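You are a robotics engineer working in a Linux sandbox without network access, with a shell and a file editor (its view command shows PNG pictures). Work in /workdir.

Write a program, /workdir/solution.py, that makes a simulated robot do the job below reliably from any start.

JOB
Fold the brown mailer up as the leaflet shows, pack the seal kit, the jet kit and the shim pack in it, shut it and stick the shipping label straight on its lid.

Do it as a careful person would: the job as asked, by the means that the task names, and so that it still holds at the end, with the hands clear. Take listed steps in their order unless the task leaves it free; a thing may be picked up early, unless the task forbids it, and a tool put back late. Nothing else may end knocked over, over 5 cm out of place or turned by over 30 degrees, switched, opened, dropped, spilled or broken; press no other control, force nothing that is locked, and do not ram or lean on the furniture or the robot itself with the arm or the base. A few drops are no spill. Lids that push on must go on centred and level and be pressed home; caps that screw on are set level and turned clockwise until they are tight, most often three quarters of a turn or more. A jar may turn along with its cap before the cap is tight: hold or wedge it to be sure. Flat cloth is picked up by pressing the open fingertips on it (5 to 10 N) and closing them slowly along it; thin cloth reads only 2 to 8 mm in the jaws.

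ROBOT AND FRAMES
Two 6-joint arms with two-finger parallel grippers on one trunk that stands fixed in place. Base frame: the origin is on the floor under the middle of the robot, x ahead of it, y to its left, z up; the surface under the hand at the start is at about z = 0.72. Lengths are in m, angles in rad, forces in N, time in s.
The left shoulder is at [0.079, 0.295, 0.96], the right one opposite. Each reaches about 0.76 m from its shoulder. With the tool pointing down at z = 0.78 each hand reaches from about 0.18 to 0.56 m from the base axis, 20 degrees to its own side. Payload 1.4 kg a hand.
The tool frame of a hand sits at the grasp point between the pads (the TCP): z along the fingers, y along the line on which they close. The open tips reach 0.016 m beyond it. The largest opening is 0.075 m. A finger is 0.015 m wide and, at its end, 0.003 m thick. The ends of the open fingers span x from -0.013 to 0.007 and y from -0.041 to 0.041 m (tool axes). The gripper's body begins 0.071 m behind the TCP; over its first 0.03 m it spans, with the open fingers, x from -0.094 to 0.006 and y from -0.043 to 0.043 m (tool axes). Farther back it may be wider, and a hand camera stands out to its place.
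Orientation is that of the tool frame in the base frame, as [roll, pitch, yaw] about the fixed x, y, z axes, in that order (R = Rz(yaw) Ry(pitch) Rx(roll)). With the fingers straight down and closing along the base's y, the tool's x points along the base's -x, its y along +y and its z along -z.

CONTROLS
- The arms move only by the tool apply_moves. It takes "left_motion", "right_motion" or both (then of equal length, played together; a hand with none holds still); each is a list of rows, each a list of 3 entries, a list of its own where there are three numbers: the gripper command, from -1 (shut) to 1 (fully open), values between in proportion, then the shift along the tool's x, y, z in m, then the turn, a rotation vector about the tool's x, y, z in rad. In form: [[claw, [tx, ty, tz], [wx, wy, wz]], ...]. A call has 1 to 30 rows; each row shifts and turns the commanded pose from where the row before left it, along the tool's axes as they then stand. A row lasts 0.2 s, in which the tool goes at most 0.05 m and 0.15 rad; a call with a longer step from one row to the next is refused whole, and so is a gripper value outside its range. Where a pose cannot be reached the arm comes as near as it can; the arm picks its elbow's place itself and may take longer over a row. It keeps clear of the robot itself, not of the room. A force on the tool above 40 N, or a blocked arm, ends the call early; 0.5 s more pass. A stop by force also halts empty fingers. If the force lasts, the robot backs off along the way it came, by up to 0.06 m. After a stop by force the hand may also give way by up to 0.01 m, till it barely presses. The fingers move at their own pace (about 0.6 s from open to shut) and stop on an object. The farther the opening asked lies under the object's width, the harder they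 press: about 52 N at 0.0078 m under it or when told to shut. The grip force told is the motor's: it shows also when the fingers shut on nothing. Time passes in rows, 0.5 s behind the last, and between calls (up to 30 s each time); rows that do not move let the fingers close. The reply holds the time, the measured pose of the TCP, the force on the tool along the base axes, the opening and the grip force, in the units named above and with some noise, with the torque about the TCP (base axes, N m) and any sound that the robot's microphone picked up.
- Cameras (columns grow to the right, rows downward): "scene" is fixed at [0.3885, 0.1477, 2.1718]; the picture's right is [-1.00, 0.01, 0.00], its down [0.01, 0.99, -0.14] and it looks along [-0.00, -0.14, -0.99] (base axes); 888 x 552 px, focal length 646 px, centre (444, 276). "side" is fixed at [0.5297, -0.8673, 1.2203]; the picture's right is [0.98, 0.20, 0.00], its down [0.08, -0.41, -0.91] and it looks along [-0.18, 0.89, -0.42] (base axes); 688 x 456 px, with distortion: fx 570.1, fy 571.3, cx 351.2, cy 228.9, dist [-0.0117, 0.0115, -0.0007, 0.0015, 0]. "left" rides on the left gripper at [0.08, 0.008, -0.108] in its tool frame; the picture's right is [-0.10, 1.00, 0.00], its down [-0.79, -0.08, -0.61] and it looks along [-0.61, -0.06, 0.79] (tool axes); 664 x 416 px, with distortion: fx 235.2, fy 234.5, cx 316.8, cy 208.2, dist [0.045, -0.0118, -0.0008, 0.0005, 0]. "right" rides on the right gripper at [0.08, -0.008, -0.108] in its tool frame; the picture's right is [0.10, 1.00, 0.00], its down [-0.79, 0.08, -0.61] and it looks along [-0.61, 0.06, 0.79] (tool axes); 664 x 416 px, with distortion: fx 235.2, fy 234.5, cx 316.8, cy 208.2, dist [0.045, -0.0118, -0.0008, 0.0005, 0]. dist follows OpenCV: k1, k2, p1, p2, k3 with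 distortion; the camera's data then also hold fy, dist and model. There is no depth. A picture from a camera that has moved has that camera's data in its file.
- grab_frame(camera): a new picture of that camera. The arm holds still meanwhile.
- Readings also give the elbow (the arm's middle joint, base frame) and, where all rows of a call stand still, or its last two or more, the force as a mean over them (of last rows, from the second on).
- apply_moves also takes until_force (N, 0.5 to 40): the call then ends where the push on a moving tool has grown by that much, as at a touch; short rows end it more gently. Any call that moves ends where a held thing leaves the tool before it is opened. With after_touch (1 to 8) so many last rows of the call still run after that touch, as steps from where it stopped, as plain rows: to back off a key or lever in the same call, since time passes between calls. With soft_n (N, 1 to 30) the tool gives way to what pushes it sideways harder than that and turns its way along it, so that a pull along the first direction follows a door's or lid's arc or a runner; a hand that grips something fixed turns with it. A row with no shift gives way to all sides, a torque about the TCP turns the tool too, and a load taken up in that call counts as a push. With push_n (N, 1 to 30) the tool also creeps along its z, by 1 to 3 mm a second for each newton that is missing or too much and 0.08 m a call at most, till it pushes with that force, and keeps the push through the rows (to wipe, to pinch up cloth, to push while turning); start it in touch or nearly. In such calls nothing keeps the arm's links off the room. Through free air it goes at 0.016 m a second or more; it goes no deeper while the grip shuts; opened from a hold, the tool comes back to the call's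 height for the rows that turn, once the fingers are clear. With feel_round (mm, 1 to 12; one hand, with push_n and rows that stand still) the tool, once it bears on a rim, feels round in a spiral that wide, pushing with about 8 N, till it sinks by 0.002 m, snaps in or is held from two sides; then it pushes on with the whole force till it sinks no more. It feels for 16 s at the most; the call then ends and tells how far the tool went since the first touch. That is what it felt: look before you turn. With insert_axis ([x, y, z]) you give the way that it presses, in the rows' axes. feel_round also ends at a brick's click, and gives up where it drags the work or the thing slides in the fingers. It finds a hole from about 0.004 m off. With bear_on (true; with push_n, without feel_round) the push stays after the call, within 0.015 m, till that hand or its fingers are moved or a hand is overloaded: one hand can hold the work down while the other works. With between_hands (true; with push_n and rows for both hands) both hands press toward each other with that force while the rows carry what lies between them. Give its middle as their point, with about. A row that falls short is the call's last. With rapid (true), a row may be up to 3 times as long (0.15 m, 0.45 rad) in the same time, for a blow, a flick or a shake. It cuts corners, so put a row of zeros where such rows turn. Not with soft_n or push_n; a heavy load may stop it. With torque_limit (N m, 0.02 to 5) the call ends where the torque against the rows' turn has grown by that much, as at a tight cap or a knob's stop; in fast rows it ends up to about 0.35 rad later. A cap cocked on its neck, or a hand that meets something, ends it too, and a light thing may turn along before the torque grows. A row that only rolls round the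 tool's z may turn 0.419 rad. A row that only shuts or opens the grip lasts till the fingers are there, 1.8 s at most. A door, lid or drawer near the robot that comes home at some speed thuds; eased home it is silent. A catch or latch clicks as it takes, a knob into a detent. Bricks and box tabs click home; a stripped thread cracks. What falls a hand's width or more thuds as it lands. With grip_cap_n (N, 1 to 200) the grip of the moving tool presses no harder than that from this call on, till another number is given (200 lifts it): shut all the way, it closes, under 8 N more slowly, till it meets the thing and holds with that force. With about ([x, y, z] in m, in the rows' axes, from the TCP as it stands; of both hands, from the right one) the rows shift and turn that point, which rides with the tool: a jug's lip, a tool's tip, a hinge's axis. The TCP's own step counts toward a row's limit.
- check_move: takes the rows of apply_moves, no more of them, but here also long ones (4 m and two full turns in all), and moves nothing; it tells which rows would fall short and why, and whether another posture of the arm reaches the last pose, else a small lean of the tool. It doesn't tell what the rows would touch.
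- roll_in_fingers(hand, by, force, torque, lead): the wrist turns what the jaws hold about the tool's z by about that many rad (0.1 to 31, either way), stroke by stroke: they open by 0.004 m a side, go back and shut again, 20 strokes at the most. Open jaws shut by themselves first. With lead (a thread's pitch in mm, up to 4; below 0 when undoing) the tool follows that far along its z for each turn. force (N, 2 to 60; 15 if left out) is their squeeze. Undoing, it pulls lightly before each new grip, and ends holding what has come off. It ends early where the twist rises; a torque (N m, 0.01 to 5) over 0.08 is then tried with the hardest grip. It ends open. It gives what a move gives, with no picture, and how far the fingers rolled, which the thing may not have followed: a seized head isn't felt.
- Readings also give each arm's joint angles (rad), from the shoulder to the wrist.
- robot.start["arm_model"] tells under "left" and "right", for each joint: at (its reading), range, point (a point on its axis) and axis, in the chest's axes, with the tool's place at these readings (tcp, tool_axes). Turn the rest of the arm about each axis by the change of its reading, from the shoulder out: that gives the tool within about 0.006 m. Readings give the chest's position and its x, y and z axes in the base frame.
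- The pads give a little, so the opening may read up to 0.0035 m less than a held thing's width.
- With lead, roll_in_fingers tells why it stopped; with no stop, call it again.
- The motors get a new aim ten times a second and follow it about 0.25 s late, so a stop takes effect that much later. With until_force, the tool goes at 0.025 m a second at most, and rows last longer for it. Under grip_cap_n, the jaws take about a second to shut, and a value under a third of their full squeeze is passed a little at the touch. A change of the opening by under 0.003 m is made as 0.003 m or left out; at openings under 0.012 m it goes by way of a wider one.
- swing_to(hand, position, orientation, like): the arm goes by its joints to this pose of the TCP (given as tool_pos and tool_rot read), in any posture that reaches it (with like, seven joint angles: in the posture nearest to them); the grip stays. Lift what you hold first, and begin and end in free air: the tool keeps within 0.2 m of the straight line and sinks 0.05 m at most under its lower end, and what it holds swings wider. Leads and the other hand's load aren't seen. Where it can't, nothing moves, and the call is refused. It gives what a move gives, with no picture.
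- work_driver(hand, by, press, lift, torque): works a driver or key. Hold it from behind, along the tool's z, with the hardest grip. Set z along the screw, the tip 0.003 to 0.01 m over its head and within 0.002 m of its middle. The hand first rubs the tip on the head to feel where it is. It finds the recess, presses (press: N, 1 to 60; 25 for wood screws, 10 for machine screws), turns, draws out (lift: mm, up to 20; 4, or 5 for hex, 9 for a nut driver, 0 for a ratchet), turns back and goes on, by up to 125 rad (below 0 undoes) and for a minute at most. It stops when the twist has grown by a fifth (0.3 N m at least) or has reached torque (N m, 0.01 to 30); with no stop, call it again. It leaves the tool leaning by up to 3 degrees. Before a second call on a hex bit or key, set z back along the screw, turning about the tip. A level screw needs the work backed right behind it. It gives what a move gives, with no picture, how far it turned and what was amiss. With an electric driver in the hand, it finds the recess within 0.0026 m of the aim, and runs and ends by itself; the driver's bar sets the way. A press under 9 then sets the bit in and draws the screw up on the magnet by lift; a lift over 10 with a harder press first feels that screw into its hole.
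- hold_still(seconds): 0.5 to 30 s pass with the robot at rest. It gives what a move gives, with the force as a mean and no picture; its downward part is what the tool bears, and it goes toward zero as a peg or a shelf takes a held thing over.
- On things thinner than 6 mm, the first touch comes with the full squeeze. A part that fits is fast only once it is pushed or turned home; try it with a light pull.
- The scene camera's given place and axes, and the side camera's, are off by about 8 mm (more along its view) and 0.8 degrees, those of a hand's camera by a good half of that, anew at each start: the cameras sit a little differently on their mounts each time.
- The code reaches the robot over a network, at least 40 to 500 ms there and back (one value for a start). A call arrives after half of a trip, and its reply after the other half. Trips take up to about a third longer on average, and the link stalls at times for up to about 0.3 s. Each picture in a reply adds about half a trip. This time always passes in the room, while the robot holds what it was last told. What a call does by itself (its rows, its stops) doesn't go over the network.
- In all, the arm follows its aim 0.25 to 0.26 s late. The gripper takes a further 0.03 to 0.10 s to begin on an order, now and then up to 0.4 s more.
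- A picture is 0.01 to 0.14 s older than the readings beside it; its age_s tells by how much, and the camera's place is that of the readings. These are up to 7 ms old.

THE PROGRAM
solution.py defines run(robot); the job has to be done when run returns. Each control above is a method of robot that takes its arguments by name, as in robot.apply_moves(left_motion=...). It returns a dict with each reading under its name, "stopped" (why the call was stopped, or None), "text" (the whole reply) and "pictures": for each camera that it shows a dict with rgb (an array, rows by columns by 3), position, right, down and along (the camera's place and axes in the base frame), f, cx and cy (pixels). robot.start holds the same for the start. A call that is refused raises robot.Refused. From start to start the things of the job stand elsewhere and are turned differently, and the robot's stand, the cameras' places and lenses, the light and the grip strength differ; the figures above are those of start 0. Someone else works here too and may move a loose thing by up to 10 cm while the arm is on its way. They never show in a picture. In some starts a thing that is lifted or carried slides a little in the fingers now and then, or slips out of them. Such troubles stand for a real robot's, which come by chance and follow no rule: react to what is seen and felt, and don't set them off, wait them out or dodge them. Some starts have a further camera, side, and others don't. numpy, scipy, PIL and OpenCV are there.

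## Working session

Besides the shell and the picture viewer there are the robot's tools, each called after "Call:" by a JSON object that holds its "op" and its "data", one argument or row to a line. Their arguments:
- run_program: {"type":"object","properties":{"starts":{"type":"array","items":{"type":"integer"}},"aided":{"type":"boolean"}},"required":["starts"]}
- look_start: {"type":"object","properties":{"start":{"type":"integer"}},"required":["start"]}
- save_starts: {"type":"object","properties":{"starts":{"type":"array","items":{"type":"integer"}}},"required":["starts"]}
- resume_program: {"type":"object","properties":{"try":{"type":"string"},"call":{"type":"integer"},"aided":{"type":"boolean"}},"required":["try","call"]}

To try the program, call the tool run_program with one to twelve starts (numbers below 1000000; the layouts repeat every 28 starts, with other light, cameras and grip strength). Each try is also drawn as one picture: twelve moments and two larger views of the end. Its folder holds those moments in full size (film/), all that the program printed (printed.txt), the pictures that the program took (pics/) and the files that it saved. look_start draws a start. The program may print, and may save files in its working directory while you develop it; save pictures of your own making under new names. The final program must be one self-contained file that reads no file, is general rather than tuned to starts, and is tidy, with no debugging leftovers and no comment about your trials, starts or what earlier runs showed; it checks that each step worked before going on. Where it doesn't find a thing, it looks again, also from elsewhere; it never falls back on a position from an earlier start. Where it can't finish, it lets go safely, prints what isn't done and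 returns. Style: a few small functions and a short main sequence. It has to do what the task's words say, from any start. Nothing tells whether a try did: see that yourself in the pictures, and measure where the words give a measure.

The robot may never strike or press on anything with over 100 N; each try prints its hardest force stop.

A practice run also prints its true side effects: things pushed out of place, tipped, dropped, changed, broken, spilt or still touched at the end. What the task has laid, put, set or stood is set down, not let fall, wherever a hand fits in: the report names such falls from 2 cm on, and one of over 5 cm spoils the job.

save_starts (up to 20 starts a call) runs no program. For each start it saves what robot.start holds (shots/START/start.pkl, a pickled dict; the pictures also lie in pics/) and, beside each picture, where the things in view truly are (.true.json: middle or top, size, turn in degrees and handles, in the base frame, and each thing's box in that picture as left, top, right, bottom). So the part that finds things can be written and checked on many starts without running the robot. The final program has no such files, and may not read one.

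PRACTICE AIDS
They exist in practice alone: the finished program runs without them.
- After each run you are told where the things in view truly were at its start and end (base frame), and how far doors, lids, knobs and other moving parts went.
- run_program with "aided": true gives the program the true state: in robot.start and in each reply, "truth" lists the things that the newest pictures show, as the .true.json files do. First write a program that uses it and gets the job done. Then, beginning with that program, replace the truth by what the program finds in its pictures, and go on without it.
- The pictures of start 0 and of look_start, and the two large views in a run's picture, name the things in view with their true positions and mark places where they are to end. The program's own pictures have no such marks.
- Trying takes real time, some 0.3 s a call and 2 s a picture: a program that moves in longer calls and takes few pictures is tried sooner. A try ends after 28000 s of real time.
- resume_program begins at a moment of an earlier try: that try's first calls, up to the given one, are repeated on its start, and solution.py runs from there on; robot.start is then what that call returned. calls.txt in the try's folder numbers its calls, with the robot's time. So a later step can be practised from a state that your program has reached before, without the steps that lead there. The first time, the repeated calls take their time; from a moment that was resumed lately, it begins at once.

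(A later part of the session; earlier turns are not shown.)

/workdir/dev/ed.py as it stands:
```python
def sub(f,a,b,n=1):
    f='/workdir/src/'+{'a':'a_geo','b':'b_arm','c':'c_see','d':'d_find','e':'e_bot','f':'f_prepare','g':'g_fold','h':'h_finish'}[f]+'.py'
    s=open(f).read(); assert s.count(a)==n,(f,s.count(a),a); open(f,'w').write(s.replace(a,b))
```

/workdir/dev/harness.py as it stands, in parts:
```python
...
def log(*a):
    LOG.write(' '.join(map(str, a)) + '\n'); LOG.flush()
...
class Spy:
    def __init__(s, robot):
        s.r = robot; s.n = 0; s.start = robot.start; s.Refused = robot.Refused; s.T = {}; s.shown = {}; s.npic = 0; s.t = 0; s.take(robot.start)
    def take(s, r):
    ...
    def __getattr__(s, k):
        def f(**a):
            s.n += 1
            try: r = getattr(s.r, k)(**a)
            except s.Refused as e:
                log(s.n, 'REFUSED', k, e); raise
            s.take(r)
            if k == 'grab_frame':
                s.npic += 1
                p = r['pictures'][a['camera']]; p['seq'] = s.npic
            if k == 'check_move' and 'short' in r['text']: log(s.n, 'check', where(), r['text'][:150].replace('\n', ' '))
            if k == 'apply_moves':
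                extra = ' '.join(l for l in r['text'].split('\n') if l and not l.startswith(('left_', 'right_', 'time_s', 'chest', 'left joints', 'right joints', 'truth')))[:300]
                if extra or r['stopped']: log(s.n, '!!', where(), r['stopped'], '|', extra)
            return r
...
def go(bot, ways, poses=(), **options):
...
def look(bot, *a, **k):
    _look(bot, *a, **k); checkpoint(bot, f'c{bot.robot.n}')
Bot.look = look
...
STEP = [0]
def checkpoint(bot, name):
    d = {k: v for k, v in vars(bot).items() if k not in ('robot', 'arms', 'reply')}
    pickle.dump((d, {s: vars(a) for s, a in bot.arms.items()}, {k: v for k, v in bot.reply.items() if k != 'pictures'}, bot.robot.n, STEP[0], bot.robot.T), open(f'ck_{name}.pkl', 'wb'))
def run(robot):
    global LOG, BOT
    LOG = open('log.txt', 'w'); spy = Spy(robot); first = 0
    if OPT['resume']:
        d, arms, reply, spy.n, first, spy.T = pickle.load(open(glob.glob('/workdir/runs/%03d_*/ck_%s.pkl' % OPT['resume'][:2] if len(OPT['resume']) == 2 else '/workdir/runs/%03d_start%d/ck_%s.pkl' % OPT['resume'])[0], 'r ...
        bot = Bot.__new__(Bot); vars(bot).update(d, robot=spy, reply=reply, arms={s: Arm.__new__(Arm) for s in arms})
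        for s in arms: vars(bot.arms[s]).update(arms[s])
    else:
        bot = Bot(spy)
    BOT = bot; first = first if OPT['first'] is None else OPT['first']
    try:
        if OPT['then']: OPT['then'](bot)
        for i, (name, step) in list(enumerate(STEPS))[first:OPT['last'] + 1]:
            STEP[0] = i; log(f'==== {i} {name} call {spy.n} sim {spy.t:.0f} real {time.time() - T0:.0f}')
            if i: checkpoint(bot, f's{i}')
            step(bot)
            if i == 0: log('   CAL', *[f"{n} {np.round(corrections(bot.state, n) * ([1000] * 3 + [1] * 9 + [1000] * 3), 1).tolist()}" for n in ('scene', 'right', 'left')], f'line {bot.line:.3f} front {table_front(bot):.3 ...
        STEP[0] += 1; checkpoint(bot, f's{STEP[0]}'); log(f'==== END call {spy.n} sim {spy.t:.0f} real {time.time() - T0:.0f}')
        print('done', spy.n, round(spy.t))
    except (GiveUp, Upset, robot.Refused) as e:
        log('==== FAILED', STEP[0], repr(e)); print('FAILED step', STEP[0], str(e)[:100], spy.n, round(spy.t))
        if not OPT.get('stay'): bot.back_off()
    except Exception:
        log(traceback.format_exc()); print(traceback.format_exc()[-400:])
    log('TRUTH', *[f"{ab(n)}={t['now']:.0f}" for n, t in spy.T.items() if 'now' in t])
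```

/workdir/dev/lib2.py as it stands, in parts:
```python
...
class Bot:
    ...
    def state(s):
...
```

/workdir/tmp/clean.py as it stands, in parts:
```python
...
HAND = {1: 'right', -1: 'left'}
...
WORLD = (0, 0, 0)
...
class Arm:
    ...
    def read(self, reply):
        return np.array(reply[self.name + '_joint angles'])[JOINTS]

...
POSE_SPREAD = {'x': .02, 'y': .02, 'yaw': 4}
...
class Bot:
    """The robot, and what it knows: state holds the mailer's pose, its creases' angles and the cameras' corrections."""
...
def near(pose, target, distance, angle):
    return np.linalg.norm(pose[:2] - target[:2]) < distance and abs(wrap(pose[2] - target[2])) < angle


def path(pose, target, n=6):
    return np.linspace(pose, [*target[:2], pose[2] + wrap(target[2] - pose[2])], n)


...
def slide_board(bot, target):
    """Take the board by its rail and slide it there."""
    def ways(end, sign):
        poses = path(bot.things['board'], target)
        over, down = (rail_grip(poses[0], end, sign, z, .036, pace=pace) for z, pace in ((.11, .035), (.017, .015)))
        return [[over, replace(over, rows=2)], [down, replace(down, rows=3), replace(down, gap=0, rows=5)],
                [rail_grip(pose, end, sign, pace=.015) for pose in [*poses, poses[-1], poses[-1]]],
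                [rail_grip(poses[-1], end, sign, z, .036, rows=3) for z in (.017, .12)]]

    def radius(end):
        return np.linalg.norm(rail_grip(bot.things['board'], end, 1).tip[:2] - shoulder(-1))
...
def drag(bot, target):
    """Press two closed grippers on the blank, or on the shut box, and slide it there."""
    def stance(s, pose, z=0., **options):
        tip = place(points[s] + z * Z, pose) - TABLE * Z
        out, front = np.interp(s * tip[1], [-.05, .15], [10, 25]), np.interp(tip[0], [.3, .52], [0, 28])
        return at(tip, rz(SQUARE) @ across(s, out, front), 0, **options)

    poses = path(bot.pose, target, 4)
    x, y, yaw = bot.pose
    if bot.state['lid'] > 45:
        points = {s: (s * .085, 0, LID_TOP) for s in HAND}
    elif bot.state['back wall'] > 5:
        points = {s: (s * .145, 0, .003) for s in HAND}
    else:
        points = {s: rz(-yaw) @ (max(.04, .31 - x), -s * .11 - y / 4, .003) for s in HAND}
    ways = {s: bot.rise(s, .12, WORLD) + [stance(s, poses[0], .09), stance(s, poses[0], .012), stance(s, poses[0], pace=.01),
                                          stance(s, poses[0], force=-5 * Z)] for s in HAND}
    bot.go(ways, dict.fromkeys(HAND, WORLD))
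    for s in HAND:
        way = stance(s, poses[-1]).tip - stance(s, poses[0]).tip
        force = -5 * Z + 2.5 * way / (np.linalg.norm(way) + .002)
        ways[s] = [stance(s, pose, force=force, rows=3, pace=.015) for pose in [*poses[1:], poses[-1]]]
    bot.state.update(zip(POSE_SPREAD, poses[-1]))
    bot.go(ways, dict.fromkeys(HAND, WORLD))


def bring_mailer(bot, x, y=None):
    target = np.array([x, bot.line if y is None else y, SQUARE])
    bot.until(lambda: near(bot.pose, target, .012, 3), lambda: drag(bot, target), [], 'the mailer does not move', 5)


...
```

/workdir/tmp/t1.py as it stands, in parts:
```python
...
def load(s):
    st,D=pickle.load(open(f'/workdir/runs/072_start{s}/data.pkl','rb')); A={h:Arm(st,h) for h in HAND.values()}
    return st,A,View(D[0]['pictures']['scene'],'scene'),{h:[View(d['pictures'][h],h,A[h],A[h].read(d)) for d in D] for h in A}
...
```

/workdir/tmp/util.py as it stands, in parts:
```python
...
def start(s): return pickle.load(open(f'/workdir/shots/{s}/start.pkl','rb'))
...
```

Call:
{"op": "run_program", "data": {
  "starts": [24,3,18,13],
  "aided": true
}}

```text
start 24: the program ran to its end; ended at 257 s after 128 calls; force stops 0; side effects: none; picture: runs/073_start24/film.png
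truly, at the start (base frame, m): brown mailer middle [0.377, -0.019, 0.721], turned -99.0 degrees; seal kit middle [0.435, 0.419, 0.74], turned -98.0 degrees; brown mailer inside top [0.381, -0.02, 0.723], turned -99.0 degrees; jet kit middle [0.593, 0.397, 0.74], turned -98.0 degrees; shim pack middle [0.514, 0.408, 0.74], turned -98.0 degrees; shipping label middle [0.529, -0.328, 0.795], turned -68.0 degrees; label feeder middle [0.564, -0.314, 0.757], turned -68.0 degrees; brown mailer right inner wall middle [0.344, -0.233, 0.721], turned to 0.0 degrees (shut 90.0, open 0.0); brown mailer right wall top middle [0.35, -0.195, 0.721], turned to 0.0 degrees (shut 90.0, open 0.0); brown mailer right outer wall middle [0.356, -0.157, 0.721], turned to 0.0 degrees (shut 90.0, open 0.0); brown mailer right back ear middle [0.452, -0.16, 0.721], turned to 0.0 degrees (shut 90.0, open 0.0); brown mailer right lid wing middle [0.55, -0.166, 0.721], turned to 0.0 degrees (shut 90.0, open 0.0); brown mailer right front ear middle [0.263, -0.131, 0.721], turned to -0.0 degrees (shut 90.0, open 0.0); parts order board middle [0.512, 0.398, 0.734], turned 172.0 degrees; brown mailer left inner wall middle [0.41, 0.194, 0.721], turned to 0.0 degrees (shut 90.0, open 0.0)
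truly, at the end (base frame, m): brown mailer middle [0.412, 0.034, 0.722], turned -89.0 degrees; seal kit middle [0.404, 0.452, 0.74], turned -100.0 degrees; brown mailer inside top [0.416, 0.034, 0.723], turned -89.0 degrees; jet kit middle [0.562, 0.424, 0.74], turned -100.0 degrees; shim pack middle [0.483, 0.438, 0.74], turned -100.0 degrees; shipping label middle [0.529, -0.328, 0.795], turned -68.0 degrees; brown mailer left inner wall middle [0.409, 0.247, 0.736], turned to 24.1 degrees (shut 90.0, open 0.0); brown mailer right inner wall middle [0.415, -0.178, 0.736], turned to 25.4 degrees (shut 90.0, open 0.0); brown mailer right wall top middle [0.415, -0.144, 0.722], turned to -0.1 degrees (shut 90.0, open 0.0); brown mailer left wall top middle [0.409, 0.212, 0.722], turned to -0.3 degrees (shut 90.0, open 0.0); brown mailer right outer wall middle [0.414, -0.105, 0.722], turned to 0.0 degrees (shut 90.0, open 0.0); brown mailer left back ear middle [0.479, 0.135, 0.765], turned to 89.8 degrees (shut 90.0, open 0.0); brown mailer right back ear middle [0.482, -0.064, 0.765], turned to 92.2 degrees (shut 90.0, open 0.0); brown mailer left outer wall middle [0.41, 0.173, 0.722], turned to 0.1 degrees (shut 90.0, open 0.0); brown mailer left lid wing middle [0.571, 0.155, 0.807], turned to 0.1 degrees (shut 90.0, open 0.0); brown mailer right lid wing middle [0.575, -0.082, 0.807], turned to 0.1 degrees (shut 90.0, open 0.0)
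truly, parts that move: brown mailer right inner wall turns from 90 (shut) to 0 (open) degrees: 0 at the start, 0 to 58.7 on the way, 25.4 at the end; brown mailer right wall top turns from 90 (shut) to 0 (open) degrees: 0 at the start, -0.1 to 6 on the way, -0.1 at the end; brown mailer right outer wall turns from 90 (shut) to 0 (open) degrees: 0 at the start, -0.1 to 0 on the way, 0 at the end; brown mailer right back ear turns from 90 (shut) to 0 (open) degrees: 0 at the start, 0 to 172 on the way, 92.2 at the end; brown mailer right lid wing turns from 90 (shut) to 0 (open) degrees: 0 at the start, 0 to 0.1 on the way, 0.1 at the end; brown mailer right front ear turns from 90 (shut) to 0 (open) degrees: -0 at the start, -0 to -0 on the way, 0 at the end; brown mailer left inner wall turns from 90 (shut) to 0 (open) degrees: 0 at the start, -0.2 to 55.8 on the way, 24.1 at the end; brown mailer left wall top turns from 90 (shut) to 0 (open) degrees: 0 at the start, -0.3 to 4.8 on the way, -0.3 at the end
done 128 257

start 3: the program ran to its end; ended at 264 s after 128 calls; force stops 0; side effects: post board was pushed out of place; picture: runs/073_start3/film.png
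truly, at the start (base frame, m): brown mailer middle [0.275, -0.105, 0.721], turned -89.0 degrees; seal kit middle [0.385, 0.393, 0.74], turned 178.0 degrees; brown mailer inside top [0.279, -0.105, 0.723], turned -89.0 degrees; jet kit middle [0.379, 0.233, 0.74], turned 178.0 degrees; shim pack middle [0.382, 0.313, 0.74], turned 178.0 degrees; shipping label middle [0.471, -0.33, 0.795], turned -95.0 degrees; brown mailer left inner wall middle [0.271, 0.111, 0.721], turned to 0.0 degrees (shut 90.0, open 0.0); parts order board middle [0.372, 0.314, 0.734], turned 88.0 degrees; brown mailer back wall middle [0.372, -0.103, 0.721], turned to -0.0 degrees (shut 90.0, open 0.0); brown mailer left wall top middle [0.272, 0.073, 0.721], turned to 0.0 degrees (shut 90.0, open 0.0); brown mailer left back ear middle [0.368, 0.025, 0.721], turned to 0.0 degrees (shut 90.0, open 0.0); brown mailer left outer wall middle [0.273, 0.034, 0.721], turned to 0.0 degrees (shut 90.0, open 0.0); brown mailer front wall middle [0.179, -0.107, 0.721], turned to 0.0 degrees (shut 90.0, open 0.0); brown mailer right back ear middle [0.373, -0.23, 0.721], turned to 0.0 degrees (shut 90.0, open 0.0); brown mailer right outer wall middle [0.278, -0.244, 0.721], turned to 0.0 degrees (shut 90.0, open 0.0); brown mailer lid middle [0.468, -0.101, 0.721], turned to -0.0 degrees (shut 90.0, open 0.0)
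truly, at the end (base frame, m): brown mailer middle [0.409, 0.04, 0.722], turned -89.0 degrees; seal kit middle [0.374, 0.48, 0.74], turned -124.0 degrees; brown mailer inside top [0.413, 0.04, 0.723], turned -89.0 degrees; jet kit middle [0.507, 0.392, 0.74], turned -124.0 degrees; shim pack middle [0.441, 0.436, 0.74], turned -124.0 degrees; shipping label middle [0.471, -0.33, 0.795], turned -95.0 degrees; brown mailer left inner wall middle [0.406, 0.253, 0.735], turned to 22.4 degrees (shut 90.0, open 0.0); brown mailer right inner wall middle [0.412, -0.174, 0.735], turned to 22.0 degrees (shut 90.0, open 0.0); brown mailer right wall top middle [0.412, -0.138, 0.722], turned to -0.2 degrees (shut 90.0, open 0.0); brown mailer left wall top middle [0.407, 0.217, 0.722], turned to -0.2 degrees (shut 90.0, open 0.0); brown mailer right outer wall middle [0.411, -0.099, 0.722], turned to 0.0 degrees (shut 90.0, open 0.0); brown mailer right back ear middle [0.48, -0.058, 0.765], turned to 91.9 degrees (shut 90.0, open 0.0); brown mailer left back ear middle [0.477, 0.141, 0.765], turned to 89.0 degrees (shut 90.0, open 0.0); brown mailer left outer wall middle [0.407, 0.179, 0.722], turned to 0.2 degrees (shut 90.0, open 0.0); brown mailer left lid wing middle [0.568, 0.16, 0.807], turned to 0.0 degrees (shut 90.0, open 0.0); brown mailer right front ear middle [0.315, -0.089, 0.722], turned to 0.0 degrees (shut 90.0, open 0.0)
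truly, parts that move: brown mailer left inner wall turns from 90 (shut) to 0 (open) degrees: 0 at the start, -0.1 to 53.6 on the way, 22.4 at the end; brown mailer back wall turns from 90 (shut) to 0 (open) degrees: -0 at the start, -0 to 92.2 on the way, 40.7 at the end; brown mailer left wall top turns from 90 (shut) to 0 (open) degrees: 0 at the start, -0.2 to 6.6 on the way, -0.2 at the end; brown mailer left back ear turns from 90 (shut) to 0 (open) degrees: 0 at the start, 0 to 172 on the way, 89 at the end; brown mailer left outer wall turns from 90 (shut) to 0 (open) degrees: 0 at the start, -0.1 to 0.3 on the way, 0.2 at the end; brown mailer front wall turns from 90 (shut) to 0 (open) degrees: 0 at the start, 0 to 0.1 on the way, 0 at the end; brown mailer right back ear turns from 90 (shut) to 0 (open) degrees: 0 at the start, 0 to 172 on the way, 91.9 at the end; brown mailer right outer wall turns from 90 (shut) to 0 (open) degrees: 0 at the start, -0.1 to 0.1 on the way, 0 at the end
done 128 263

start 18: the program ran to its end; ended at 366 s after 157 calls; force stops 0; side effects: post board was pushed out of place; picture: runs/073_start18/film.png
truly, at the start (base frame, m): brown mailer middle [0.414, -0.129, 0.721], turned -58.0 degrees; seal kit middle [0.602, 0.241, 0.74], turned 95.0 degrees; brown mailer inside top [0.418, -0.127, 0.723], turned -58.0 degrees; jet kit middle [0.442, 0.226, 0.74], turned 95.0 degrees; shim pack middle [0.522, 0.234, 0.74], turned 95.0 degrees; shipping label middle [0.57, -0.438, 0.795], turned -74.0 degrees; brown mailer left inner wall middle [0.301, 0.055, 0.721], turned to 0.0 degrees (shut 90.0, open 0.0); brown mailer left wall top middle [0.321, 0.022, 0.721], turned to 0.0 degrees (shut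 90.0, open 0.0); brown mailer left outer wall middle [0.341, -0.011, 0.721], turned to 0.0 degrees (shut 90.0, open 0.0); brown mailer left back ear middle [0.429, 0.03, 0.721], turned to 0.0 degrees (shut 90.0, open 0.0); brown mailer left front ear middle [0.266, -0.071, 0.721], turned to -0.0 degrees (shut 90.0, open 0.0); brown mailer left lid wing middle [0.516, 0.073, 0.721], turned to 0.0 degrees (shut 90.0, open 0.0); brown mailer back wall middle [0.497, -0.078, 0.721], turned to -0.0 degrees (shut 90.0, open 0.0); parts order board middle [0.521, 0.243, 0.734], turned 5.0 degrees; brown mailer front wall middle [0.332, -0.18, 0.721], turned to 0.0 degrees (shut 90.0, open 0.0); brown mailer lid middle [0.578, -0.028, 0.721], turned to -0.0 degrees (shut 90.0, open 0.0)
truly, at the end (base frame, m): brown mailer middle [0.418, -0.044, 0.722], turned -91.0 degrees; seal kit middle [0.566, 0.307, 0.74], turned 80.0 degrees; brown mailer inside top [0.422, -0.044, 0.723], turned -91.0 degrees; jet kit middle [0.408, 0.335, 0.74], turned 80.0 degrees; shim pack middle [0.487, 0.321, 0.74], turned 80.0 degrees; shipping label middle [0.57, -0.438, 0.795], turned -74.0 degrees; brown mailer left inner wall middle [0.42, 0.169, 0.736], turned to 24.4 degrees (shut 90.0, open 0.0); brown mailer right inner wall middle [0.416, -0.257, 0.737], turned to 26.4 degrees (shut 90.0, open 0.0); brown mailer left wall top middle [0.419, 0.134, 0.722], turned to -0.3 degrees (shut 90.0, open 0.0); brown mailer right wall top middle [0.416, -0.222, 0.722], turned to -0.1 degrees (shut 90.0, open 0.0); brown mailer right back ear middle [0.485, -0.144, 0.765], turned to 90.9 degrees (shut 90.0, open 0.0); brown mailer left back ear middle [0.487, 0.055, 0.765], turned to 90.2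 degrees (shut 90.0, open 0.0); brown mailer left outer wall middle [0.419, 0.095, 0.722], turned to 0.2 degrees (shut 90.0, open 0.0); brown mailer right outer wall middle [0.416, -0.183, 0.722], turned to 0.0 degrees (shut 90.0, open 0.0); brown mailer right lid wing middle [0.577, -0.164, 0.808], turned to 0.1 degrees (shut 90.0, open 0.0); brown mailer left lid wing middle [0.579, 0.073, 0.808], turned to 0.1 degrees (shut 90.0, open 0.0)
truly, parts that move: brown mailer left inner wall turns from 90 (shut) to 0 (open) degrees: 0 at the start, 0 to 55.7 on the way, 24.4 at the end; brown mailer left wall top turns from 90 (shut) to 0 (open) degrees: 0 at the start, -0.5 to 0.3 on the way, -0.3 at the end; brown mailer left outer wall turns from 90 (shut) to 0 (open) degrees: 0 at the start, 0 to 0.2 on the way, 0.2 at the end; brown mailer left back ear turns from 90 (shut) to 0 (open) degrees: 0 at the start, 0 to 172 on the way, 90.2 at the end; brown mailer left front ear turns from 90 (shut) to 0 (open) degrees: -0 at the start, -0 to 0.1 on the way, 0.1 at the end; brown mailer left lid wing turns from 90 (shut) to 0 (open) degrees: 0 at the start, 0 to 0.1 on the way, 0.1 at the end; brown mailer back wall turns from 90 (shut) to 0 (open) degrees: -0 at the start, -0 to 92.2 on the way, 41.6 at the end; brown mailer front wall turns from 90 (shut) to 0 (open) degrees: 0 at the start, 0 to 0 on the way, 0 at the end
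done 157 364

start 13: the program ran to its end; ended at 121 s after 65 calls; force stops 0; side effects: post board was pushed out of place; picture: runs/073_start13/film.png
truly, at the start (base frame, m): brown mailer middle [0.332, 0.057, 0.721], turned -73.0 degrees; seal kit middle [0.541, 0.374, 0.74], turned 94.0 degrees; brown mailer inside top [0.336, 0.058, 0.723], turned -73.0 degrees; jet kit middle [0.381, 0.364, 0.74], turned 94.0 degrees; shim pack middle [0.461, 0.369, 0.74], turned 94.0 degrees; shipping label middle [0.431, -0.324, 0.795], turned -87.0 degrees; brown mailer front wall middle [0.239, 0.029, 0.721], turned to 0.0 degrees (shut 90.0, open 0.0); brown mailer right front ear middle [0.277, -0.093, 0.721], turned to -0.0 degrees (shut 90.0, open 0.0); brown mailer right outer wall middle [0.372, -0.076, 0.721], turned to 0.0 degrees (shut 90.0, open 0.0); brown mailer left inner wall middle [0.27, 0.264, 0.721], turned to 0.0 degrees (shut 90.0, open 0.0); parts order board middle [0.46, 0.379, 0.734], turned 4.0 degrees; brown mailer right wall top middle [0.383, -0.114, 0.721], turned to 0.0 degrees (shut 90.0, open 0.0); brown mailer left wall top middle [0.281, 0.227, 0.721], turned to 0.0 degrees (shut 90.0, open 0.0); brown mailer left front ear middle [0.203, 0.152, 0.721], turned to -0.0 degrees (shut 90.0, open 0.0); brown mailer back wall middle [0.425, 0.085, 0.721], turned to -0.0 degrees (shut 90.0, open 0.0); brown mailer left back ear middle [0.387, 0.206, 0.721], turned to 0.0 degrees (shut 90.0, open 0.0)
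truly, at the end (base frame, m): brown mailer middle [0.314, 0.047, 0.722], turned -85.0 degrees; seal kit middle [0.519, 0.424, 0.74], turned 93.0 degrees; brown mailer inside top [0.318, 0.047, 0.723], turned -85.0 degrees; jet kit middle [0.36, 0.415, 0.74], turned 93.0 degrees; shim pack middle [0.44, 0.419, 0.74], turned 93.0 degrees; shipping label middle [0.431, -0.324, 0.795], turned -87.0 degrees; brown mailer right inner wall middle [0.331, -0.168, 0.722], turned to -0.0 degrees (shut 90.0, open 0.0); brown mailer left inner wall middle [0.297, 0.262, 0.722], turned to -0.0 degrees (shut 90.0, open 0.0); brown mailer left wall top middle [0.3, 0.224, 0.722], turned to -0.0 degrees (shut 90.0, open 0.0); brown mailer right wall top middle [0.328, -0.13, 0.722], turned to 0.1 degrees (shut 90.0, open 0.0); brown mailer left outer wall middle [0.303, 0.186, 0.722], turned to 0.0 degrees (shut 90.0, open 0.0); brown mailer right outer wall middle [0.325, -0.092, 0.721], turned to -0.0 degrees (shut 90.0, open 0.0); brown mailer right front ear middle [0.228, -0.088, 0.722], turned to 0.0 degrees (shut 90.0, open 0.0); brown mailer left back ear middle [0.399, 0.182, 0.722], turned to 0.0 degrees (shut 90.0, open 0.0); brown mailer left front ear middle [0.208, 0.167, 0.722], turned to 0.0 degrees (shut 90.0, open 0.0); brown mailer right back ear middle [0.419, -0.073, 0.722], turned to 0.0 degrees (shut 90.0, open 0.0)
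truly, parts that move: brown mailer front wall turns from 90 (shut) to 0 (open) degrees: 0 at the start, 0 to 0 on the way, 0 at the end; brown mailer right front ear turns from 90 (shut) to 0 (open) degrees: -0 at the start, -0 to -0 on the way, 0 at the end; brown mailer right outer wall turns from 90 (shut) to 0 (open) degrees: 0 at the start, 0 to 0 on the way, -0 at the end; brown mailer left inner wall turns from 90 (shut) to 0 (open) degrees: 0 at the start, 0 to 0 on the way, -0 at the end; brown mailer right wall top turns from 90 (shut) to 0 (open) degrees: 0 at the start, 0 to 0.1 on the way, 0.1 at the end; brown mailer left wall top turns from 90 (shut) to 0 (open) degrees: 0 at the start, 0 to 0 on the way, -0 at the end; brown mailer left front ear turns from 90 (shut) to 0 (open) degrees: -0 at the start, -0 to -0 on the way, 0 at the end; brown mailer back wall turns from 90 (shut) to 0 (open) degrees: -0 at the start, -0 to -0 on the way, 0 at the end
FAILED step 2 the mailer does not move 61 113
```

```bash
cd /workdir; cut -c1-190 runs/073_start13/log.txt; grep -E "====|LOOK|SURVEY|!!|UPSET|raise|CAL|find_" runs/073_start18/log.txt | cut -c1-250
```

```text
==== 0 find the things call 0 sim 0 real 0
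1 4s size_up/calibrate:696 R 251,1,170 e1,1,0 F-0,-1,1 w75 L -251,0,171 e-1,0,1 F-1,0,0 w75 M-57,2,1/17
5 8s size_up/calibrate:696 R 163,-53,109 e1,-1,-1 F0,-4,-0 w75 L -125,39,109 e-1,-1,-1 F-1,-0,-0 w75 M-16,7,1/-1
8 11s size_up/calibrate:696 R 227,52,119 e-1,-1,-1 F-1,1,-1 w75 L -117,163,122 e-2,-1,2 F1,1,1 w75 M-16,7,1/-1
11 14s size_up/calibrate:696 R 189,63,199 e-1,-1,-1 F-1,-2,-0 w75 L -77,150,201 e0,-1,1 F-0,-2,-1 w75 M-16,7,1/-1
14 18s size_up/calibrate:696 R 171,-1,219 e3,1,-1 F-1,1,1 w75 L -99,86,220 e-1,1,0 F0,0,0 w75 M-16,7,1/-1
17 24s size_up/survey:721 R 137,-113,248 e1,-0,-2 F-0,-1,-0 w50 L -77,-51,251 e-2,0,1 F-1,0,0 w50 M-3,3,1/1
    find_label scene pic12 427,-328/1
   SURVEY pic12 label 427,-328/1 err -4,-4/-2 z0.075 T0 board 459,374/3 err -1,-5/-1 z0.014 T0
   CAL scene [3.3, 3.7, -7.7, 0.4, 0.2, -0.3, 0.0, 0.0, 0.0, 0.0, 0.0, 0.0, 0.0, 0.0, 0.0] right [0.8, 0.5, 1.1, 0.4, -0.1, 0.0, 0.4, -1.4, 0.7, -0.3, 2.2, 0.7, -1.1, -1.9, -2.2] left [-1.3,
==== 1 slide the board out of the way call 18 sim 24 real 37
19 25s bring_board/slide_board:776 L -77,-51,251 e-2,0,1 F-2,-1,-0 w50 M-3,3,1/1
21 29s bring_board/slide_board:780 L -337,189,110 e1,-0,-0 F1,-2,-1 w36 M-3,3,1/1
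    find_board left pic13 462,376/3
23 34s bring_board/slide_board:786 L -339,192,18 e1,-0,1 F0,-0,0 w12 M-3,3,1/1
24 36s bring_board/slide_board:792 L -393,188,18 e8,1,1 F2,-1,1 w12 M-3,3,1/1
25 38s bring_board/slide_board:793 L -398,185,117 e3,-1,-3 F-0,5,-1 w36 M-3,3,1/1
26 42s bring_board/survey:721 R 137,-114,248 e1,-1,-2 F1,-0,1 w50 L -75,-52,251 e-1,-2,1 F-2,-1,-1 w50 M-3,3,1/1
   SURVEY pic14 board 438,424/2 err -1,-5/-1 z0.014 T0
28 46s park_board/look:648 R 211,-63,169 e-0,-1,-1 F-1,-1,-0 w50 L -213,60,169 e-1,-2,-1 F1,-2,0 w50 M-3,3,1/1
   LOOK#0 pic17 329,53/-73.5 moved -0,0/0.1 err -3,-4/-0.5 cpu 0.3
==== 2 lay the blank square call 31 sim 46 real 72
32 51s bring_mailer/drag:841 R 131,6,5 e2,3,2 F-1,-1,6 w0 L -82,66,4 e-1,-0,1 F0,1,5 w0 M-3,3,1/1
33 54s bring_mailer/drag:847 R 128,15,5 e-1,11,2 F-1,4,7 w0 L -86,63,5 e-5,-3,2 F-2,-2,5 w0 M-5,6,1/7
34 59s bring_mailer/look:648 R 221,-0,168 e1,-0,-2 F-2,0,0 w50 L -220,-1,170 e0,-1,0 F1,-2,0 w50 M-5,6,2/7
   LOOK#1 pic20 314,44/-83.6 moved 4,1/6.4 err -2,-4/-0.6 cpu 0.3
38 64s bring_mailer/drag:841 R 127,25,5 e2,-1,2 F2,-4,8 w0 L -94,50,4 e-1,-0,1 F-2,0,7 w0 M-3,2,1/1
39 68s bring_mailer/drag:847 R 122,39,5 e-3,13,2 F-0,5,7 w0 L -99,44,4 e-5,-7,1 F-3,-2,7 w0 M-4,6,1/6
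40 72s bring_mailer/look:648 R 220,0,169 e0,0,-1 F-0,2,-0 w50 L -220,-1,169 e-0,-1,-1 F1,-1,-0 w50 M-4,5,2/6
   LOOK#2 pic23 313,44/-84.2 moved 3,1/5.8 err -2,-3/-0.2 cpu 0.2
44 78s bring_mailer/drag:841 R 126,31,5 e2,3,2 F0,-1,6 w0 L -95,49,4 e-1,-1,1 F-2,-0,6 w0 M-3,2,1/0
45 81s bring_mailer/drag:847 R 122,39,5 e-2,11,2 F-0,4,5 w0 L -99,44,4 e-5,-6,1 F-4,-3,7 w0 M-4,4,1/5
46 86s bring_mailer/look:648 R 221,2,169 e1,2,-1 F-1,1,0 w50 L -220,-1,169 e0,-1,-1 F1,-1,0 w50 M-4,4,2/5
   LOOK#3 pic26 312,44/-85.2 moved 2,1/4.8 err -2,-3/-0.2 cpu 0.3
50 91s bring_mailer/drag:841 R 126,33,5 e2,3,2 F0,1,7 w0 L -97,49,5 e-2,0,2 F-1,-3,6 w0 M-3,2,1/0
51 94s bring_mailer/drag:847 R 122,41,5 e-2,11,2 F-1,3,6 w0 L -99,43,5 e-4,-5,2 F-2,-3,7 w0 M-4,4,1/5
52 99s bring_mailer/look:648 R 221,1,168 e1,1,-2 F-0,0,-0 w50 L -220,-1,169 e-0,-1,-1 F1,-1,-1 w50 M-4,4,2/5
   LOOK#4 pic29 312,44/-85.6 moved 2,1/4.4 err -2,-3/-0.6 cpu 0.2
56 105s bring_mailer/drag:841 R 125,32,5 e1,2,2 F-1,1,6 w0 L -97,49,5 e-1,1,2 F-0,1,5 w0 M-3,2,1/1
57 108s bring_mailer/drag:847 R 123,40,5 e-1,9,2 F-1,5,6 w0 L -100,43,4 e-4,-4,1 F-3,-2,5 w0 M-4,4,1/5
58 113s bring_mailer/look:648 R 221,1,170 e1,1,-0 F-1,1,0 w50 L -220,-1,171 e-0,-1,1 F1,-0,0 w51 M-4,4,2/5
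   LOOK#5 pic32 312,44/-85.7 moved 2,1/4.3 err -2,-3/-0.7 cpu 0.3
==== FAILED 2 GiveUp('the mailer does not move')
62 116s back_off:629 R 222,-18,197 e2,-0,-3 F-1,-4,-3 w62 M-3,3,2/1
63 117s back_off:630 R 221,-19,198 e1,-1,-2 F0,-1,-1 w62 M-3,3,2/1
64 120s back_off:629 L -218,14,199 e1,-1,-1 F-0,3,-1 w63 M-3,3,2/1
65 121s back_off:630 L -219,14,199 e-0,-1,-1 F-0,1,-0 w63 M-3,3,2/1
TRUTH F=0 rfe=0 row=-0 liw=-0 rwt=0 lwt=-0 lfe=0 B=0 lbe=0 low=0 riw=-0 lw=0 LID=-0 rbe=0 rw=0
==== 0 find the things call 0 sim 0 real 0
    find_label scene pic12 567,-435/17
   SURVEY pic12 label 567,-435/17 err -3,3/1 z0.075 T0 board 518,246/5 err -3,3/0 z0.014 T0
   CAL scene [6.4, 4.6, -16.9, -0.6, 1.0, 0.0, 0.0, 0.0, 0.0, 0.0, 0.0, 0.0, 0.0, 0.0, 0.0] right [-3.3, -0.1, 1.2, 0.2, 0.1, 0.2, 0.4, -1.4, 0.5, -1.7, -0.3, -1.0, 0.3, -4.0, -2.2] left [3.0, 0.0, 0.6, -0.1, 0.3, -0.0, -0.3, -1.2, 0.5, 0.4, 0.2, 2.5
==== 1 slide the board out of the way call 18 sim 29 real 42
    find_board left pic13 518,247/5
   SURVEY pic15 board 485,333/-10 err -4,2/0 z0.014 T0
   LOOK#0 pic18 410,-126/-58.4 moved -1,1/-0.1 err -4,3/-0.4 cpu 0.3
==== 2 lay the blank square call 33 sim 59 real 90
   LOOK#1 pic21 371,-77/-72.4 moved 36,-37/17.6 err -3,2/-0.4 cpu 0.3
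   LOOK#2 pic24 353,-57/-80.7 moved 18,-17/9.3 err -3,2/0.3 cpu 0.2
   LOOK#3 pic27 344,-49/-85.3 moved 9,-9/4.7 err -3,2/-0.3 cpu 0.2
   LOOK#4 pic30 342,-47/-86.4 moved 7,-7/3.6 err -3,2/-0.4 cpu 0.2
   LOOK#5 pic33 341,-46/-87.2 moved 6,-6/2.8 err -2,2/-0.2 cpu 0.2
==== 3 crease the inner walls call 63 sim 134 real 198
   LOOK#6 pic36 340,-44/-87.5 moved -1,2/-0.3 err -4,1/-0.5 riw 11>14(14) cpu 0.3
   LOOK#7 pic39 341,-38/-88.1 moved 1,5/-0.6 err -3,2/-0.1 riw 25>27(27) cpu 0.3
   LOOK#8 pic42 341,-41/-87.6 moved 1,-3/0.4 err -3,3/0.4 liw 11>12(13) cpu 0.2
   LOOK#9 pic45 342,-44/-87.5 moved 0,-2/0.1 err -3,2/-0.5 liw 23>24(25) cpu 0.2
==== 4 fold the back ears call 99 sim 220 real 314
   LOOK#10 pic48 341,-35/-86.9 moved -1,9/0.6 err -3,1/0.1 rbe 12>16(17) cpu 0.3
   LOOK#11 pic51 341,-34/-86.7 moved 0,1/0.2 err -3,2/0.3 rbe 92>98(93) cpu 0.3
   LOOK#12 pic54 341,-33/-86.4 moved -0,1/0.3 err -3,2/-0.4 lbe 12>1(1) cpu 0.4
   LOOK#13 pic57 340,-39/-86.7 moved -1,-6/-0.3 err -3,2/0.3 lbe 13>22(23) cpu 0.3
   LOOK#14 pic60 340,-39/-86.8 moved 0,0/-0.0 err -3,2/0.2 lbe 92>95(94) cpu 0.3
==== 5 crease the back wall call 144 sim 329 real 504
   LOOK#15 pic63 415,-42/-90.5 moved -3,-2/-0.5 err -3,2/0.5 B 39>40(42?) rbe 98>99(91) lbe 95>91(90) cpu 0.4
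==== END call 157 sim 364 real 599
```

```bash
cd /workdir; grep -E "drag|LOOK#[0-5] " runs/073_start18/log.txt | cut -c1-150; grep -E "drag|LOOK#[0-2] " runs/073_start3/log.txt runs/073_start24/log.txt -h | cut -c1-150;  sed -n '/==== 3/,$p' runs/073_start18/log.txt | cut -c1-170 | grep -v "look:" | sed -n '1,12p;24,80p'
```

```text
   LOOK#0 pic18 410,-126/-58.4 moved -1,1/-0.1 err -4,3/-0.4 cpu 0.3
34 65s bring_mailer/drag:841 R 89,-9,6 e1,-2,3 F-2,-4,7 w0 L -99,107,6 e0,-1,3 F-1,0,5 w0 M4,2,1/0
35 69s bring_mailer/drag:847 R 91,12,6 e4,19,3 F4,4,6 w0 L -99,109,5 e1,1,2 F1,-1,8 w0 M39,40,1/18
   LOOK#1 pic21 371,-77/-72.4 moved 36,-37/17.6 err -3,2/-0.4 cpu 0.3
40 81s bring_mailer/drag:841 R 101,10,6 e2,-1,3 F1,1,8 w0 L -111,77,5 e0,-1,2 F-3,-2,9 w0 M3,2,1/0
41 84s bring_mailer/drag:847 R 101,22,6 e3,12,3 F2,3,6 w0 L -110,78,5 e2,1,2 F2,-0,7 w0 M19,21,1/9
   LOOK#2 pic24 353,-57/-80.7 moved 18,-17/9.3 err -3,2/0.3 cpu 0.2
46 96s bring_mailer/drag:841 R 101,23,6 e-0,-1,3 F-1,0,8 w0 L -116,60,6 e-0,1,3 F1,1,5 w0 M3,2,1/-0
47 100s bring_mailer/drag:847 R 105,32,6 e4,8,3 F2,3,6 w0 L -113,60,5 e3,1,2 F3,2,7 w0 M11,12,1/5
   LOOK#3 pic27 344,-49/-85.3 moved 9,-9/4.7 err -3,2/-0.3 cpu 0.2
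52 111s bring_mailer/drag:841 R 104,30,5 e3,-2,2 F-0,-2,8 w0 L -118,50,6 e1,0,3 F-2,-1,7 w0 M2,3,1/0
53 114s bring_mailer/drag:847 R 106,39,6 e5,7,3 F1,4,5 w0 L -116,51,5 e3,1,2 F2,-0,5 w0 M9,10,1/4
   LOOK#4 pic30 342,-47/-86.4 moved 7,-7/3.6 err -3,2/-0.4 cpu 0.2
58 126s bring_mailer/drag:841 R 103,32,5 e3,-2,2 F0,-2,7 w0 L -119,47,6 e-0,-0,3 F1,1,7 w0 M2,3,1/0
59 129s bring_mailer/drag:847 R 105,39,6 e4,5,3 F2,1,4 w0 L -117,48,6 e2,0,3 F1,-1,7 w0 M8,9,1/3
   LOOK#5 pic33 341,-46/-87.2 moved 6,-6/2.8 err -2,2/-0.2 cpu 0.2
   LOOK#0 pic17 271,-99/-88.4 moved -1,1/-0.1 err -4,6/0.6 cpu 0.3
32 52s bring_mailer/drag:841 R 87,40,3 e1,2,0 F-1,2,5 w0 L -134,45,5 e0,1,2 F1,-0,3 w0 M6,4,1/-1
33 56s bring_mailer/drag:847 R 89,36,4 e2,-1,1 F3,-1,6 w0 L -129,44,4 e5,-0,1 F3,1,4 w0 M40,-10,2/-2
   LOOK#1 pic20 294,15/-91.5 moved -16,-36/-1.5 err -6,4/0.5 cpu 0.3
38 66s bring_mailer/drag:841 R 113,42,3 e1,-1,0 F0,1,5 w0 L -107,37,4 e-0,-0,1 F0,-3,6 w0 M4,6,1/-1
39 69s bring_mailer/drag:847 R 117,39,4 e4,-4,1 F2,-2,6 w0 L -105,36,4 e3,-2,1 F3,1,5 w0 M13,1,1/-1
   LOOK#2 pic23 305,42/-90.6 moved -5,-9/-0.6 err -6,4/0.4 cpu 0.3
   LOOK#0 pic17 366,-22/-99.0 moved 0,0/0.0 err -11,-3/-0.0 cpu 0.3
32 50s bring_mailer/drag:841 R 98,56,5 e1,-0,2 F-1,2,6 w0 L -121,23,5 e-1,1,2 F-0,-2,6 w0 M-4,11,1/0
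33 53s bring_mailer/drag:847 R 96,54,5 e-1,-2,3 F1,-0,4 w0 L -118,27,5 e2,6,2 F1,2,6 w0 M11,25,1/-1
   LOOK#1 pic20 322,22/-90.9 moved 12,-13/-0.9 err -12,-2/0.1 cpu 0.3
38 63s bring_mailer/drag:841 R 115,42,5 e0,1,2 F-1,2,6 w0 L -106,39,5 e-0,1,2 F-1,1,5 w0 M-3,12,1/-0
39 66s bring_mailer/drag:847 R 118,46,5 e3,4,2 F3,2,6 w0 L -102,44,5 e3,5,2 F2,2,5 w0 M4,17,1/0
   LOOK#2 pic23 315,29/-90.4 moved 5,-6/-0.4 err -12,-2/-0.4 cpu 0.2
==== 3 crease the inner walls call 63 sim 134 real 198
64 141s act/straddle:885 R 211,-1,6 e9,-1,2 F3,-2,3 w75 M1,3,2/0
65 148s act/straddle:890 R 210,-1,3 e9,-1,2 F6,-0,21 w74 M1,3,2/0
66 151s act/straddle:892 R 201,-2,27 e7,-2,2 F1,0,19 w70 M0,3,2/0 rwt=4 riw=38
67 152s act/straddle:893 R 204,-1,32 e10,-1,7 F-0,-1,-0 w75 M0,3,2/0 rwt=0 riw=14
68 154s act/straddle:896 R 220,-0,65 e1,-0,2 F1,-3,0 w75 M-1,3,2/0
   LOOK#6 pic36 340,-44/-87.5 moved -1,2/-0.3 err -4,1/-0.5 riw 11>14(14) cpu 0.3
73 166s act/straddle:885 R 208,-0,6 e8,0,2 F5,1,3 w75 M2,4,2/0
74 168s act/straddle:890 R 208,-1,3 e9,-1,1 F6,-1,20 w74 M2,4,2/0
75 171s act/straddle:892 R 199,-1,25 e7,-1,0 F2,3,18 w61 M-1,4,2/-1 riw=60
76 172s act/straddle:893 R 205,-0,32 e12,-0,7 F3,-2,2 w75 M-2,4,2/-1 riw=27
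77 175s act/straddle:896 R 218,-1,65 e0,-1,2 F-1,2,-1 w75 M-3,4,2/-1
95 215s act/straddle:896 L -218,-2,63 e0,-2,-0 F2,5,-1 w75 M5,4,2/1
   LOOK#9 pic45 342,-44/-87.5 moved 0,-2/0.1 err -3,2/-0.5 liw 23>24(25) cpu 0.2
==== 4 fold the back ears call 99 sim 220 real 314
100 227s act/straddle:885 R 119,87,5 e8,-3,2 F4,-1,4 w70 M3,3,2/0
101 234s act/straddle:890 R 121,87,2 e10,-3,0 F7,-1,19 w69 M2,3,2/0
102 237s act/straddle:892 R 110,85,24 e7,-5,-2 F2,1,18 w54 M-4,1,2/0 rbe=44
103 238s act/straddle:893 R 115,88,34 e12,-2,9 F5,-4,3 w75 M-7,3,1/0 rbe=17
104 241s act/straddle:896 R 129,87,62 e-1,-3,-1 F1,-4,-1 w75 M-7,3,2/0
   LOOK#10 pic48 341,-35/-86.9 moved -1,9/0.6 err -3,1/0.1 rbe 12>16(17) cpu 0.3
109 250s act/press:863 L -62,58,4 e-2,-2,1 F2,4,20 w75 M1,3,1/-0
110 256s act/fold_over:921 R 77,90,47 e-9,0,5 F3,-6,0 w38 M0,3,1/-0 rbe=94
111 257s act/fold_over:925 R 54,89,36 e-5,-1,3 F4,-3,1 w38 M0,3,1/-0 rbe=132
112 259s act/fold_over:926 R 44,88,12 e-1,-2,5 F1,-0,10 w38 M0,3,1/-0 rbe=172
113 262s act/fold_over:927 R 57,85,102 e-2,-5,-1 F2,-1,-0 w38 M0,3,1/-0 rbe=94
   LOOK#11 pic51 341,-34/-86.7 moved 0,1/0.2 err -3,2/0.3 rbe 92>98(93) cpu 0.3
118 273s act/straddle:885 L -125,88,5 e-14,-2,1 F-5,-1,6 w70 M2,3,2/-0
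119 275s act/straddle:890 L -124,88,2 e-13,-2,0 F-6,-0,20 w66 M2,3,2/-0
120 278s act/straddle:892 L -99,86,13 e4,-4,-12 F3,3,15 w26 M1,3,2/-0
121 279s act/straddle:893 L -118,89,36 e-15,-1,11 F4,4,0 w75 M1,3,2/1
122 282s act/straddle:896 L -129,88,61 e0,-2,-2 F2,3,-1 w75 M1,3,2/1
   LOOK#12 pic54 341,-33/-86.4 moved -0,1/0.3 err -3,2/-0.4 lbe 12>1(1) cpu 0.4
127 293s act/straddle:885 L -119,90,5 e-8,-0,2 F-4,-1,3 w70 M2,3,2/0
128 296s act/straddle:890 L -120,89,2 e-9,-1,0 F-5,-1,19 w68 M2,3,2/0 lbe=2
129 299s act/straddle:892 L -110,88,23 e-7,-2,-2 F-7,-2,18 w53 M7,2,2/-1 lbe=49
130 301s act/straddle:893 L -110,92,34 e-7,2,9 F-8,-6,3 w75 M8,2,1/-1 lbe=23
131 303s act/straddle:896 L -129,89,60 e0,-1,-3 F2,3,-1 w75 M8,2,2/-1
   LOOK#13 pic57 340,-39/-86.7 moved -1,-6/-0.3 err -3,2/0.3 lbe 13>22(23) cpu 0.3
136 313s act/press:863 R 63,55,5 e3,-5,2 F-2,-2,19 w75 M2,3,2/-0
137 319s act/fold_over:921 L -73,92,47 e13,2,6 F-4,-3,0 w38 M2,3,2/-0 lbe=101
138 320s act/fold_over:925 L -50,91,34 e9,1,1 F-5,-5,1 w38 M2,3,2/-0 lbe=138
139 322s act/fold_over:926 L -44,90,12 e1,-0,5 F-1,-1,7 w38 M2,3,1/-0 lbe=172
140 324s act/fold_over:927 L -57,86,98 e2,-4,-6 F-3,-5,-1 w38 M2,3,2/-0 lbe=94
   LOOK#14 pic60 340,-39/-86.8 moved 0,0/-0.0 err -3,2/0.2 lbe 92>95(94) cpu 0.3
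==== 5 crease the back wall call 144 sim 329 real 504
145 337s act/take_ear:954 R 99,98,41 e0,-1,2 F0,-0,0 w2 M1,3,2/-0 rbe=90
146 340s crease_back_wall/act:981 R 100,56,55 e2,-2,-0 F-2,3,3 w2 M0,3,1/-1 B=50
147 345s act/take_ear:954 L -101,58,56 e-2,-2,1 F-2,-2,-0 w2 M-3,3,2/-0 lbe=91
148 348s crease_back_wall/act:985 R 100,51,55 e1,-8,-1 F0,-3,2 w2 L -100,50,55 e-1,-10,-0 F-1,-2,1 w2 M2,-5,2/1
149 350s act/leave_ear:964 R 108,30,108 e-1,0,2 F-1,3,-1 w30 M2,-5,2/1
150 353s crease_back_wall/act:987 L -98,19,40 e1,-4,0 F-1,1,8 w2 M3,-1,3/-1/T1 B=92 LID=-2
151 355s crease_back_wall/act:988 R 202,16,141 e1,-4,2 F-1,-2,-0 w60 M3,-1,3/-1/T1
152 358s crease_back_wall/act:989 L -97,56,55 e2,-1,-0 F-4,-7,3 w2 M4,-0,2/-1 B=51
153 360s act/leave_ear:964 L -108,25,104 e1,-1,-1 F2,5,0 w30 M4,-0,2/-1 B=42
   LOOK#15 pic63 415,-42/-90.5 moved -3,-2/-0.5 err -3,2/0.5 B 39>40(42?) rbe 98>99(91) lbe 95>91(90) cpu 0.4
==== END call 157 sim 364 real 599
TRUTH liw=24 lwt=-0 low=0 lbe=90 lfe=0 lw=0 B=42 F=0 LID=-1 rfe=0 row=0 rwt=-0 riw=26 rbe=91 TK=-0 rw=0
```

```bash
cd /workdir/dev; python - <<'EOF'
from ed import sub
sub('f','''    poses = path(bot.pose, target, 4)
    x, y, yaw = bot.pose
''','''    creep = np.clip((target - bot.pose) * [.3, .3, .6], [-.025, -.025, -10], [.025, .025, 10])
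    poses = path(bot.pose, target + creep, 4)
    x, y, yaw = bot.pose
''')
sub('f','''slide it there."""
    def stance''','''slide it there, allowing for their creep."""
    def stance''')
sub('f',"force = -5 * Z + 2.5 * way / (np.linalg.norm(way) + .002)","force = -5 * Z + 4 * way / (np.linalg.norm(way) + .003)")
sub('f',"""    bot.state.update(zip(POSE_SPREAD, poses[-1]))
    bot.go(ways, dict.fromkeys(HAND, WORLD))""","""    bot.state.update(zip(POSE_SPREAD, target))
    bot.go(ways, dict.fromkeys(HAND, WORLD))""")
sub('f',"lambda: near(bot.pose, target, .012, 3), lambda: drag(bot, target), [], 'the mailer does not move', 5)","lambda: near(bot.pose, target, .012, 3.5), lambda: drag(bot, target), [], 'the mailer does not move', 7)")
s=open('harness.py').read()
s=s.replace("            if k == 'apply_moves':\n","            if k == 'apply_moves':\n                s.last = s.n, r['time_s']\n")
s=s.replace("bot.robot.n, STEP[0], bot.robot.T), open(f'ck_{name}.pkl', 'wb'))","bot.robot.last[0], STEP[0], bot.robot.T), open(f'ck_{name}_{bot.robot.last[1]}.pkl', 'wb'))")
s=s.replace("checkpoint(bot, f'c{bot.robot.n}')","checkpoint(bot, 'c'); log('   ck', bot.robot.last[0])")
a=s.index("        d, arms, reply, spy.n, first, spy.T ="); b=s.index("        bot = Bot.__new__")
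s=s[:a]+"""        cks = [pickle.load(open(f, 'rb')) for f in sorted(glob.glob(f"/workdir/runs/*/ck_*_{robot.start['time_s']}.pkl"))]
        d, arms, reply, spy.n, first, spy.T = [c for c in cks if np.allclose(c[2]['left_joint angles'], robot.start['left_joint angles'], atol=.003)][-1]
        spy.last = spy.n, robot.start['time_s']
"""+s[b:]
s=s.replace("log(f'==== {i} {name} call {spy.n} sim","log(f'==== {i} {name} call {spy.last[0]} sim").replace("s.t = 0; s.take","s.t = 0; s.last = 0, 0; s.take")
open('harness.py','w').write(s)
EOF
cd ..; dev/mockall | cut -c1-200; dev/build "OPT.update()"; cat > dev/sm <<'EOF'
#!/bin/bash
# summary of a run's log: dev/sm RUN_START [first step]
sed -n "/==== ${2:-0} /,\$p" /workdir/runs/$1*/log.txt | grep -E "====|LOOK|SURVEY|!!|UPSET|raise|find_|check|REFUSED|Error|TRUTH" | sed 's/ cpu.*//' | cut -c1-${3:-170}
EOF
cat > dev/lg <<'EOF'
#!/bin/bash
# full log of steps: dev/lg RUN_START first [last]
sed -n "/==== $2 /,/==== $((${3:-$2}+1)) /p" /workdir/runs/$1*/log.txt | grep -vE "/look:|^   ck" | sed 's/ cpu.*//; s/ [a-z_]*\/\([a-z_]*:\)/ \1/' | cut -c1-190
EOF
chmod +x dev/sm dev/lg
```

```text
 0:t=773 1:t=776 2:t=770 3:t=770 4:t=767 5:t=766 6:t=775 7:t=776 8:t=772 9:t=779 10:t=770 11:t=770 12:t=785 13:t=776 14:t=768 15:t=776 16:t=788 17:t=772 18:t=782 19:t=772 20:t=771 21:t=770 22:t=774 23
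12:   2 stand_back:e93 slab 33 -1 1/21 7
16:   3 straddle:g27 board 5 -1 fing 16/21
23:   3 straddle:g27 board 8 -1 fing 16/21
15:   3 straddle:g34 slab 34 -1 6/9 7
6:   6 overfold_front_wall:g157 slab 33 -1 10/14 8
7:   6 overfold_front_wall:g157 slab 32 -1 10/14 8
13:   6 overfold_front_wall:g157 slab 34 -1 10/14 8
15:   6 overfold_front_wall:g157 slab 32 -1 10/14 8
25:   6 overfold_front_wall:g157 slab 30 -1 10/14 8
2:   9 roll_side:g238 board 6 -1 body 16/25
10:   9 roll_side:g238 board 5 -1 fing 16/25
13:   9 roll_side:g238 board 6 -1 body 16/25
16:   9 roll_side:g238 board 4 -1 fing 16/25
18:   9 roll_side:g238 board 6 -1 body 16/25
23:   9 roll_side:g238 board 3 -1 fing 16/25
27:   9 roll_side:g238 board 8 -1 fing 16/25
19:   15 peel_label:h177 slab 31 1 19/37 9
23:   15 stick_label:h212 arms 10 4/31 5 1
23:   15 stick_label:h216 arms 4 2/6 8 12
```

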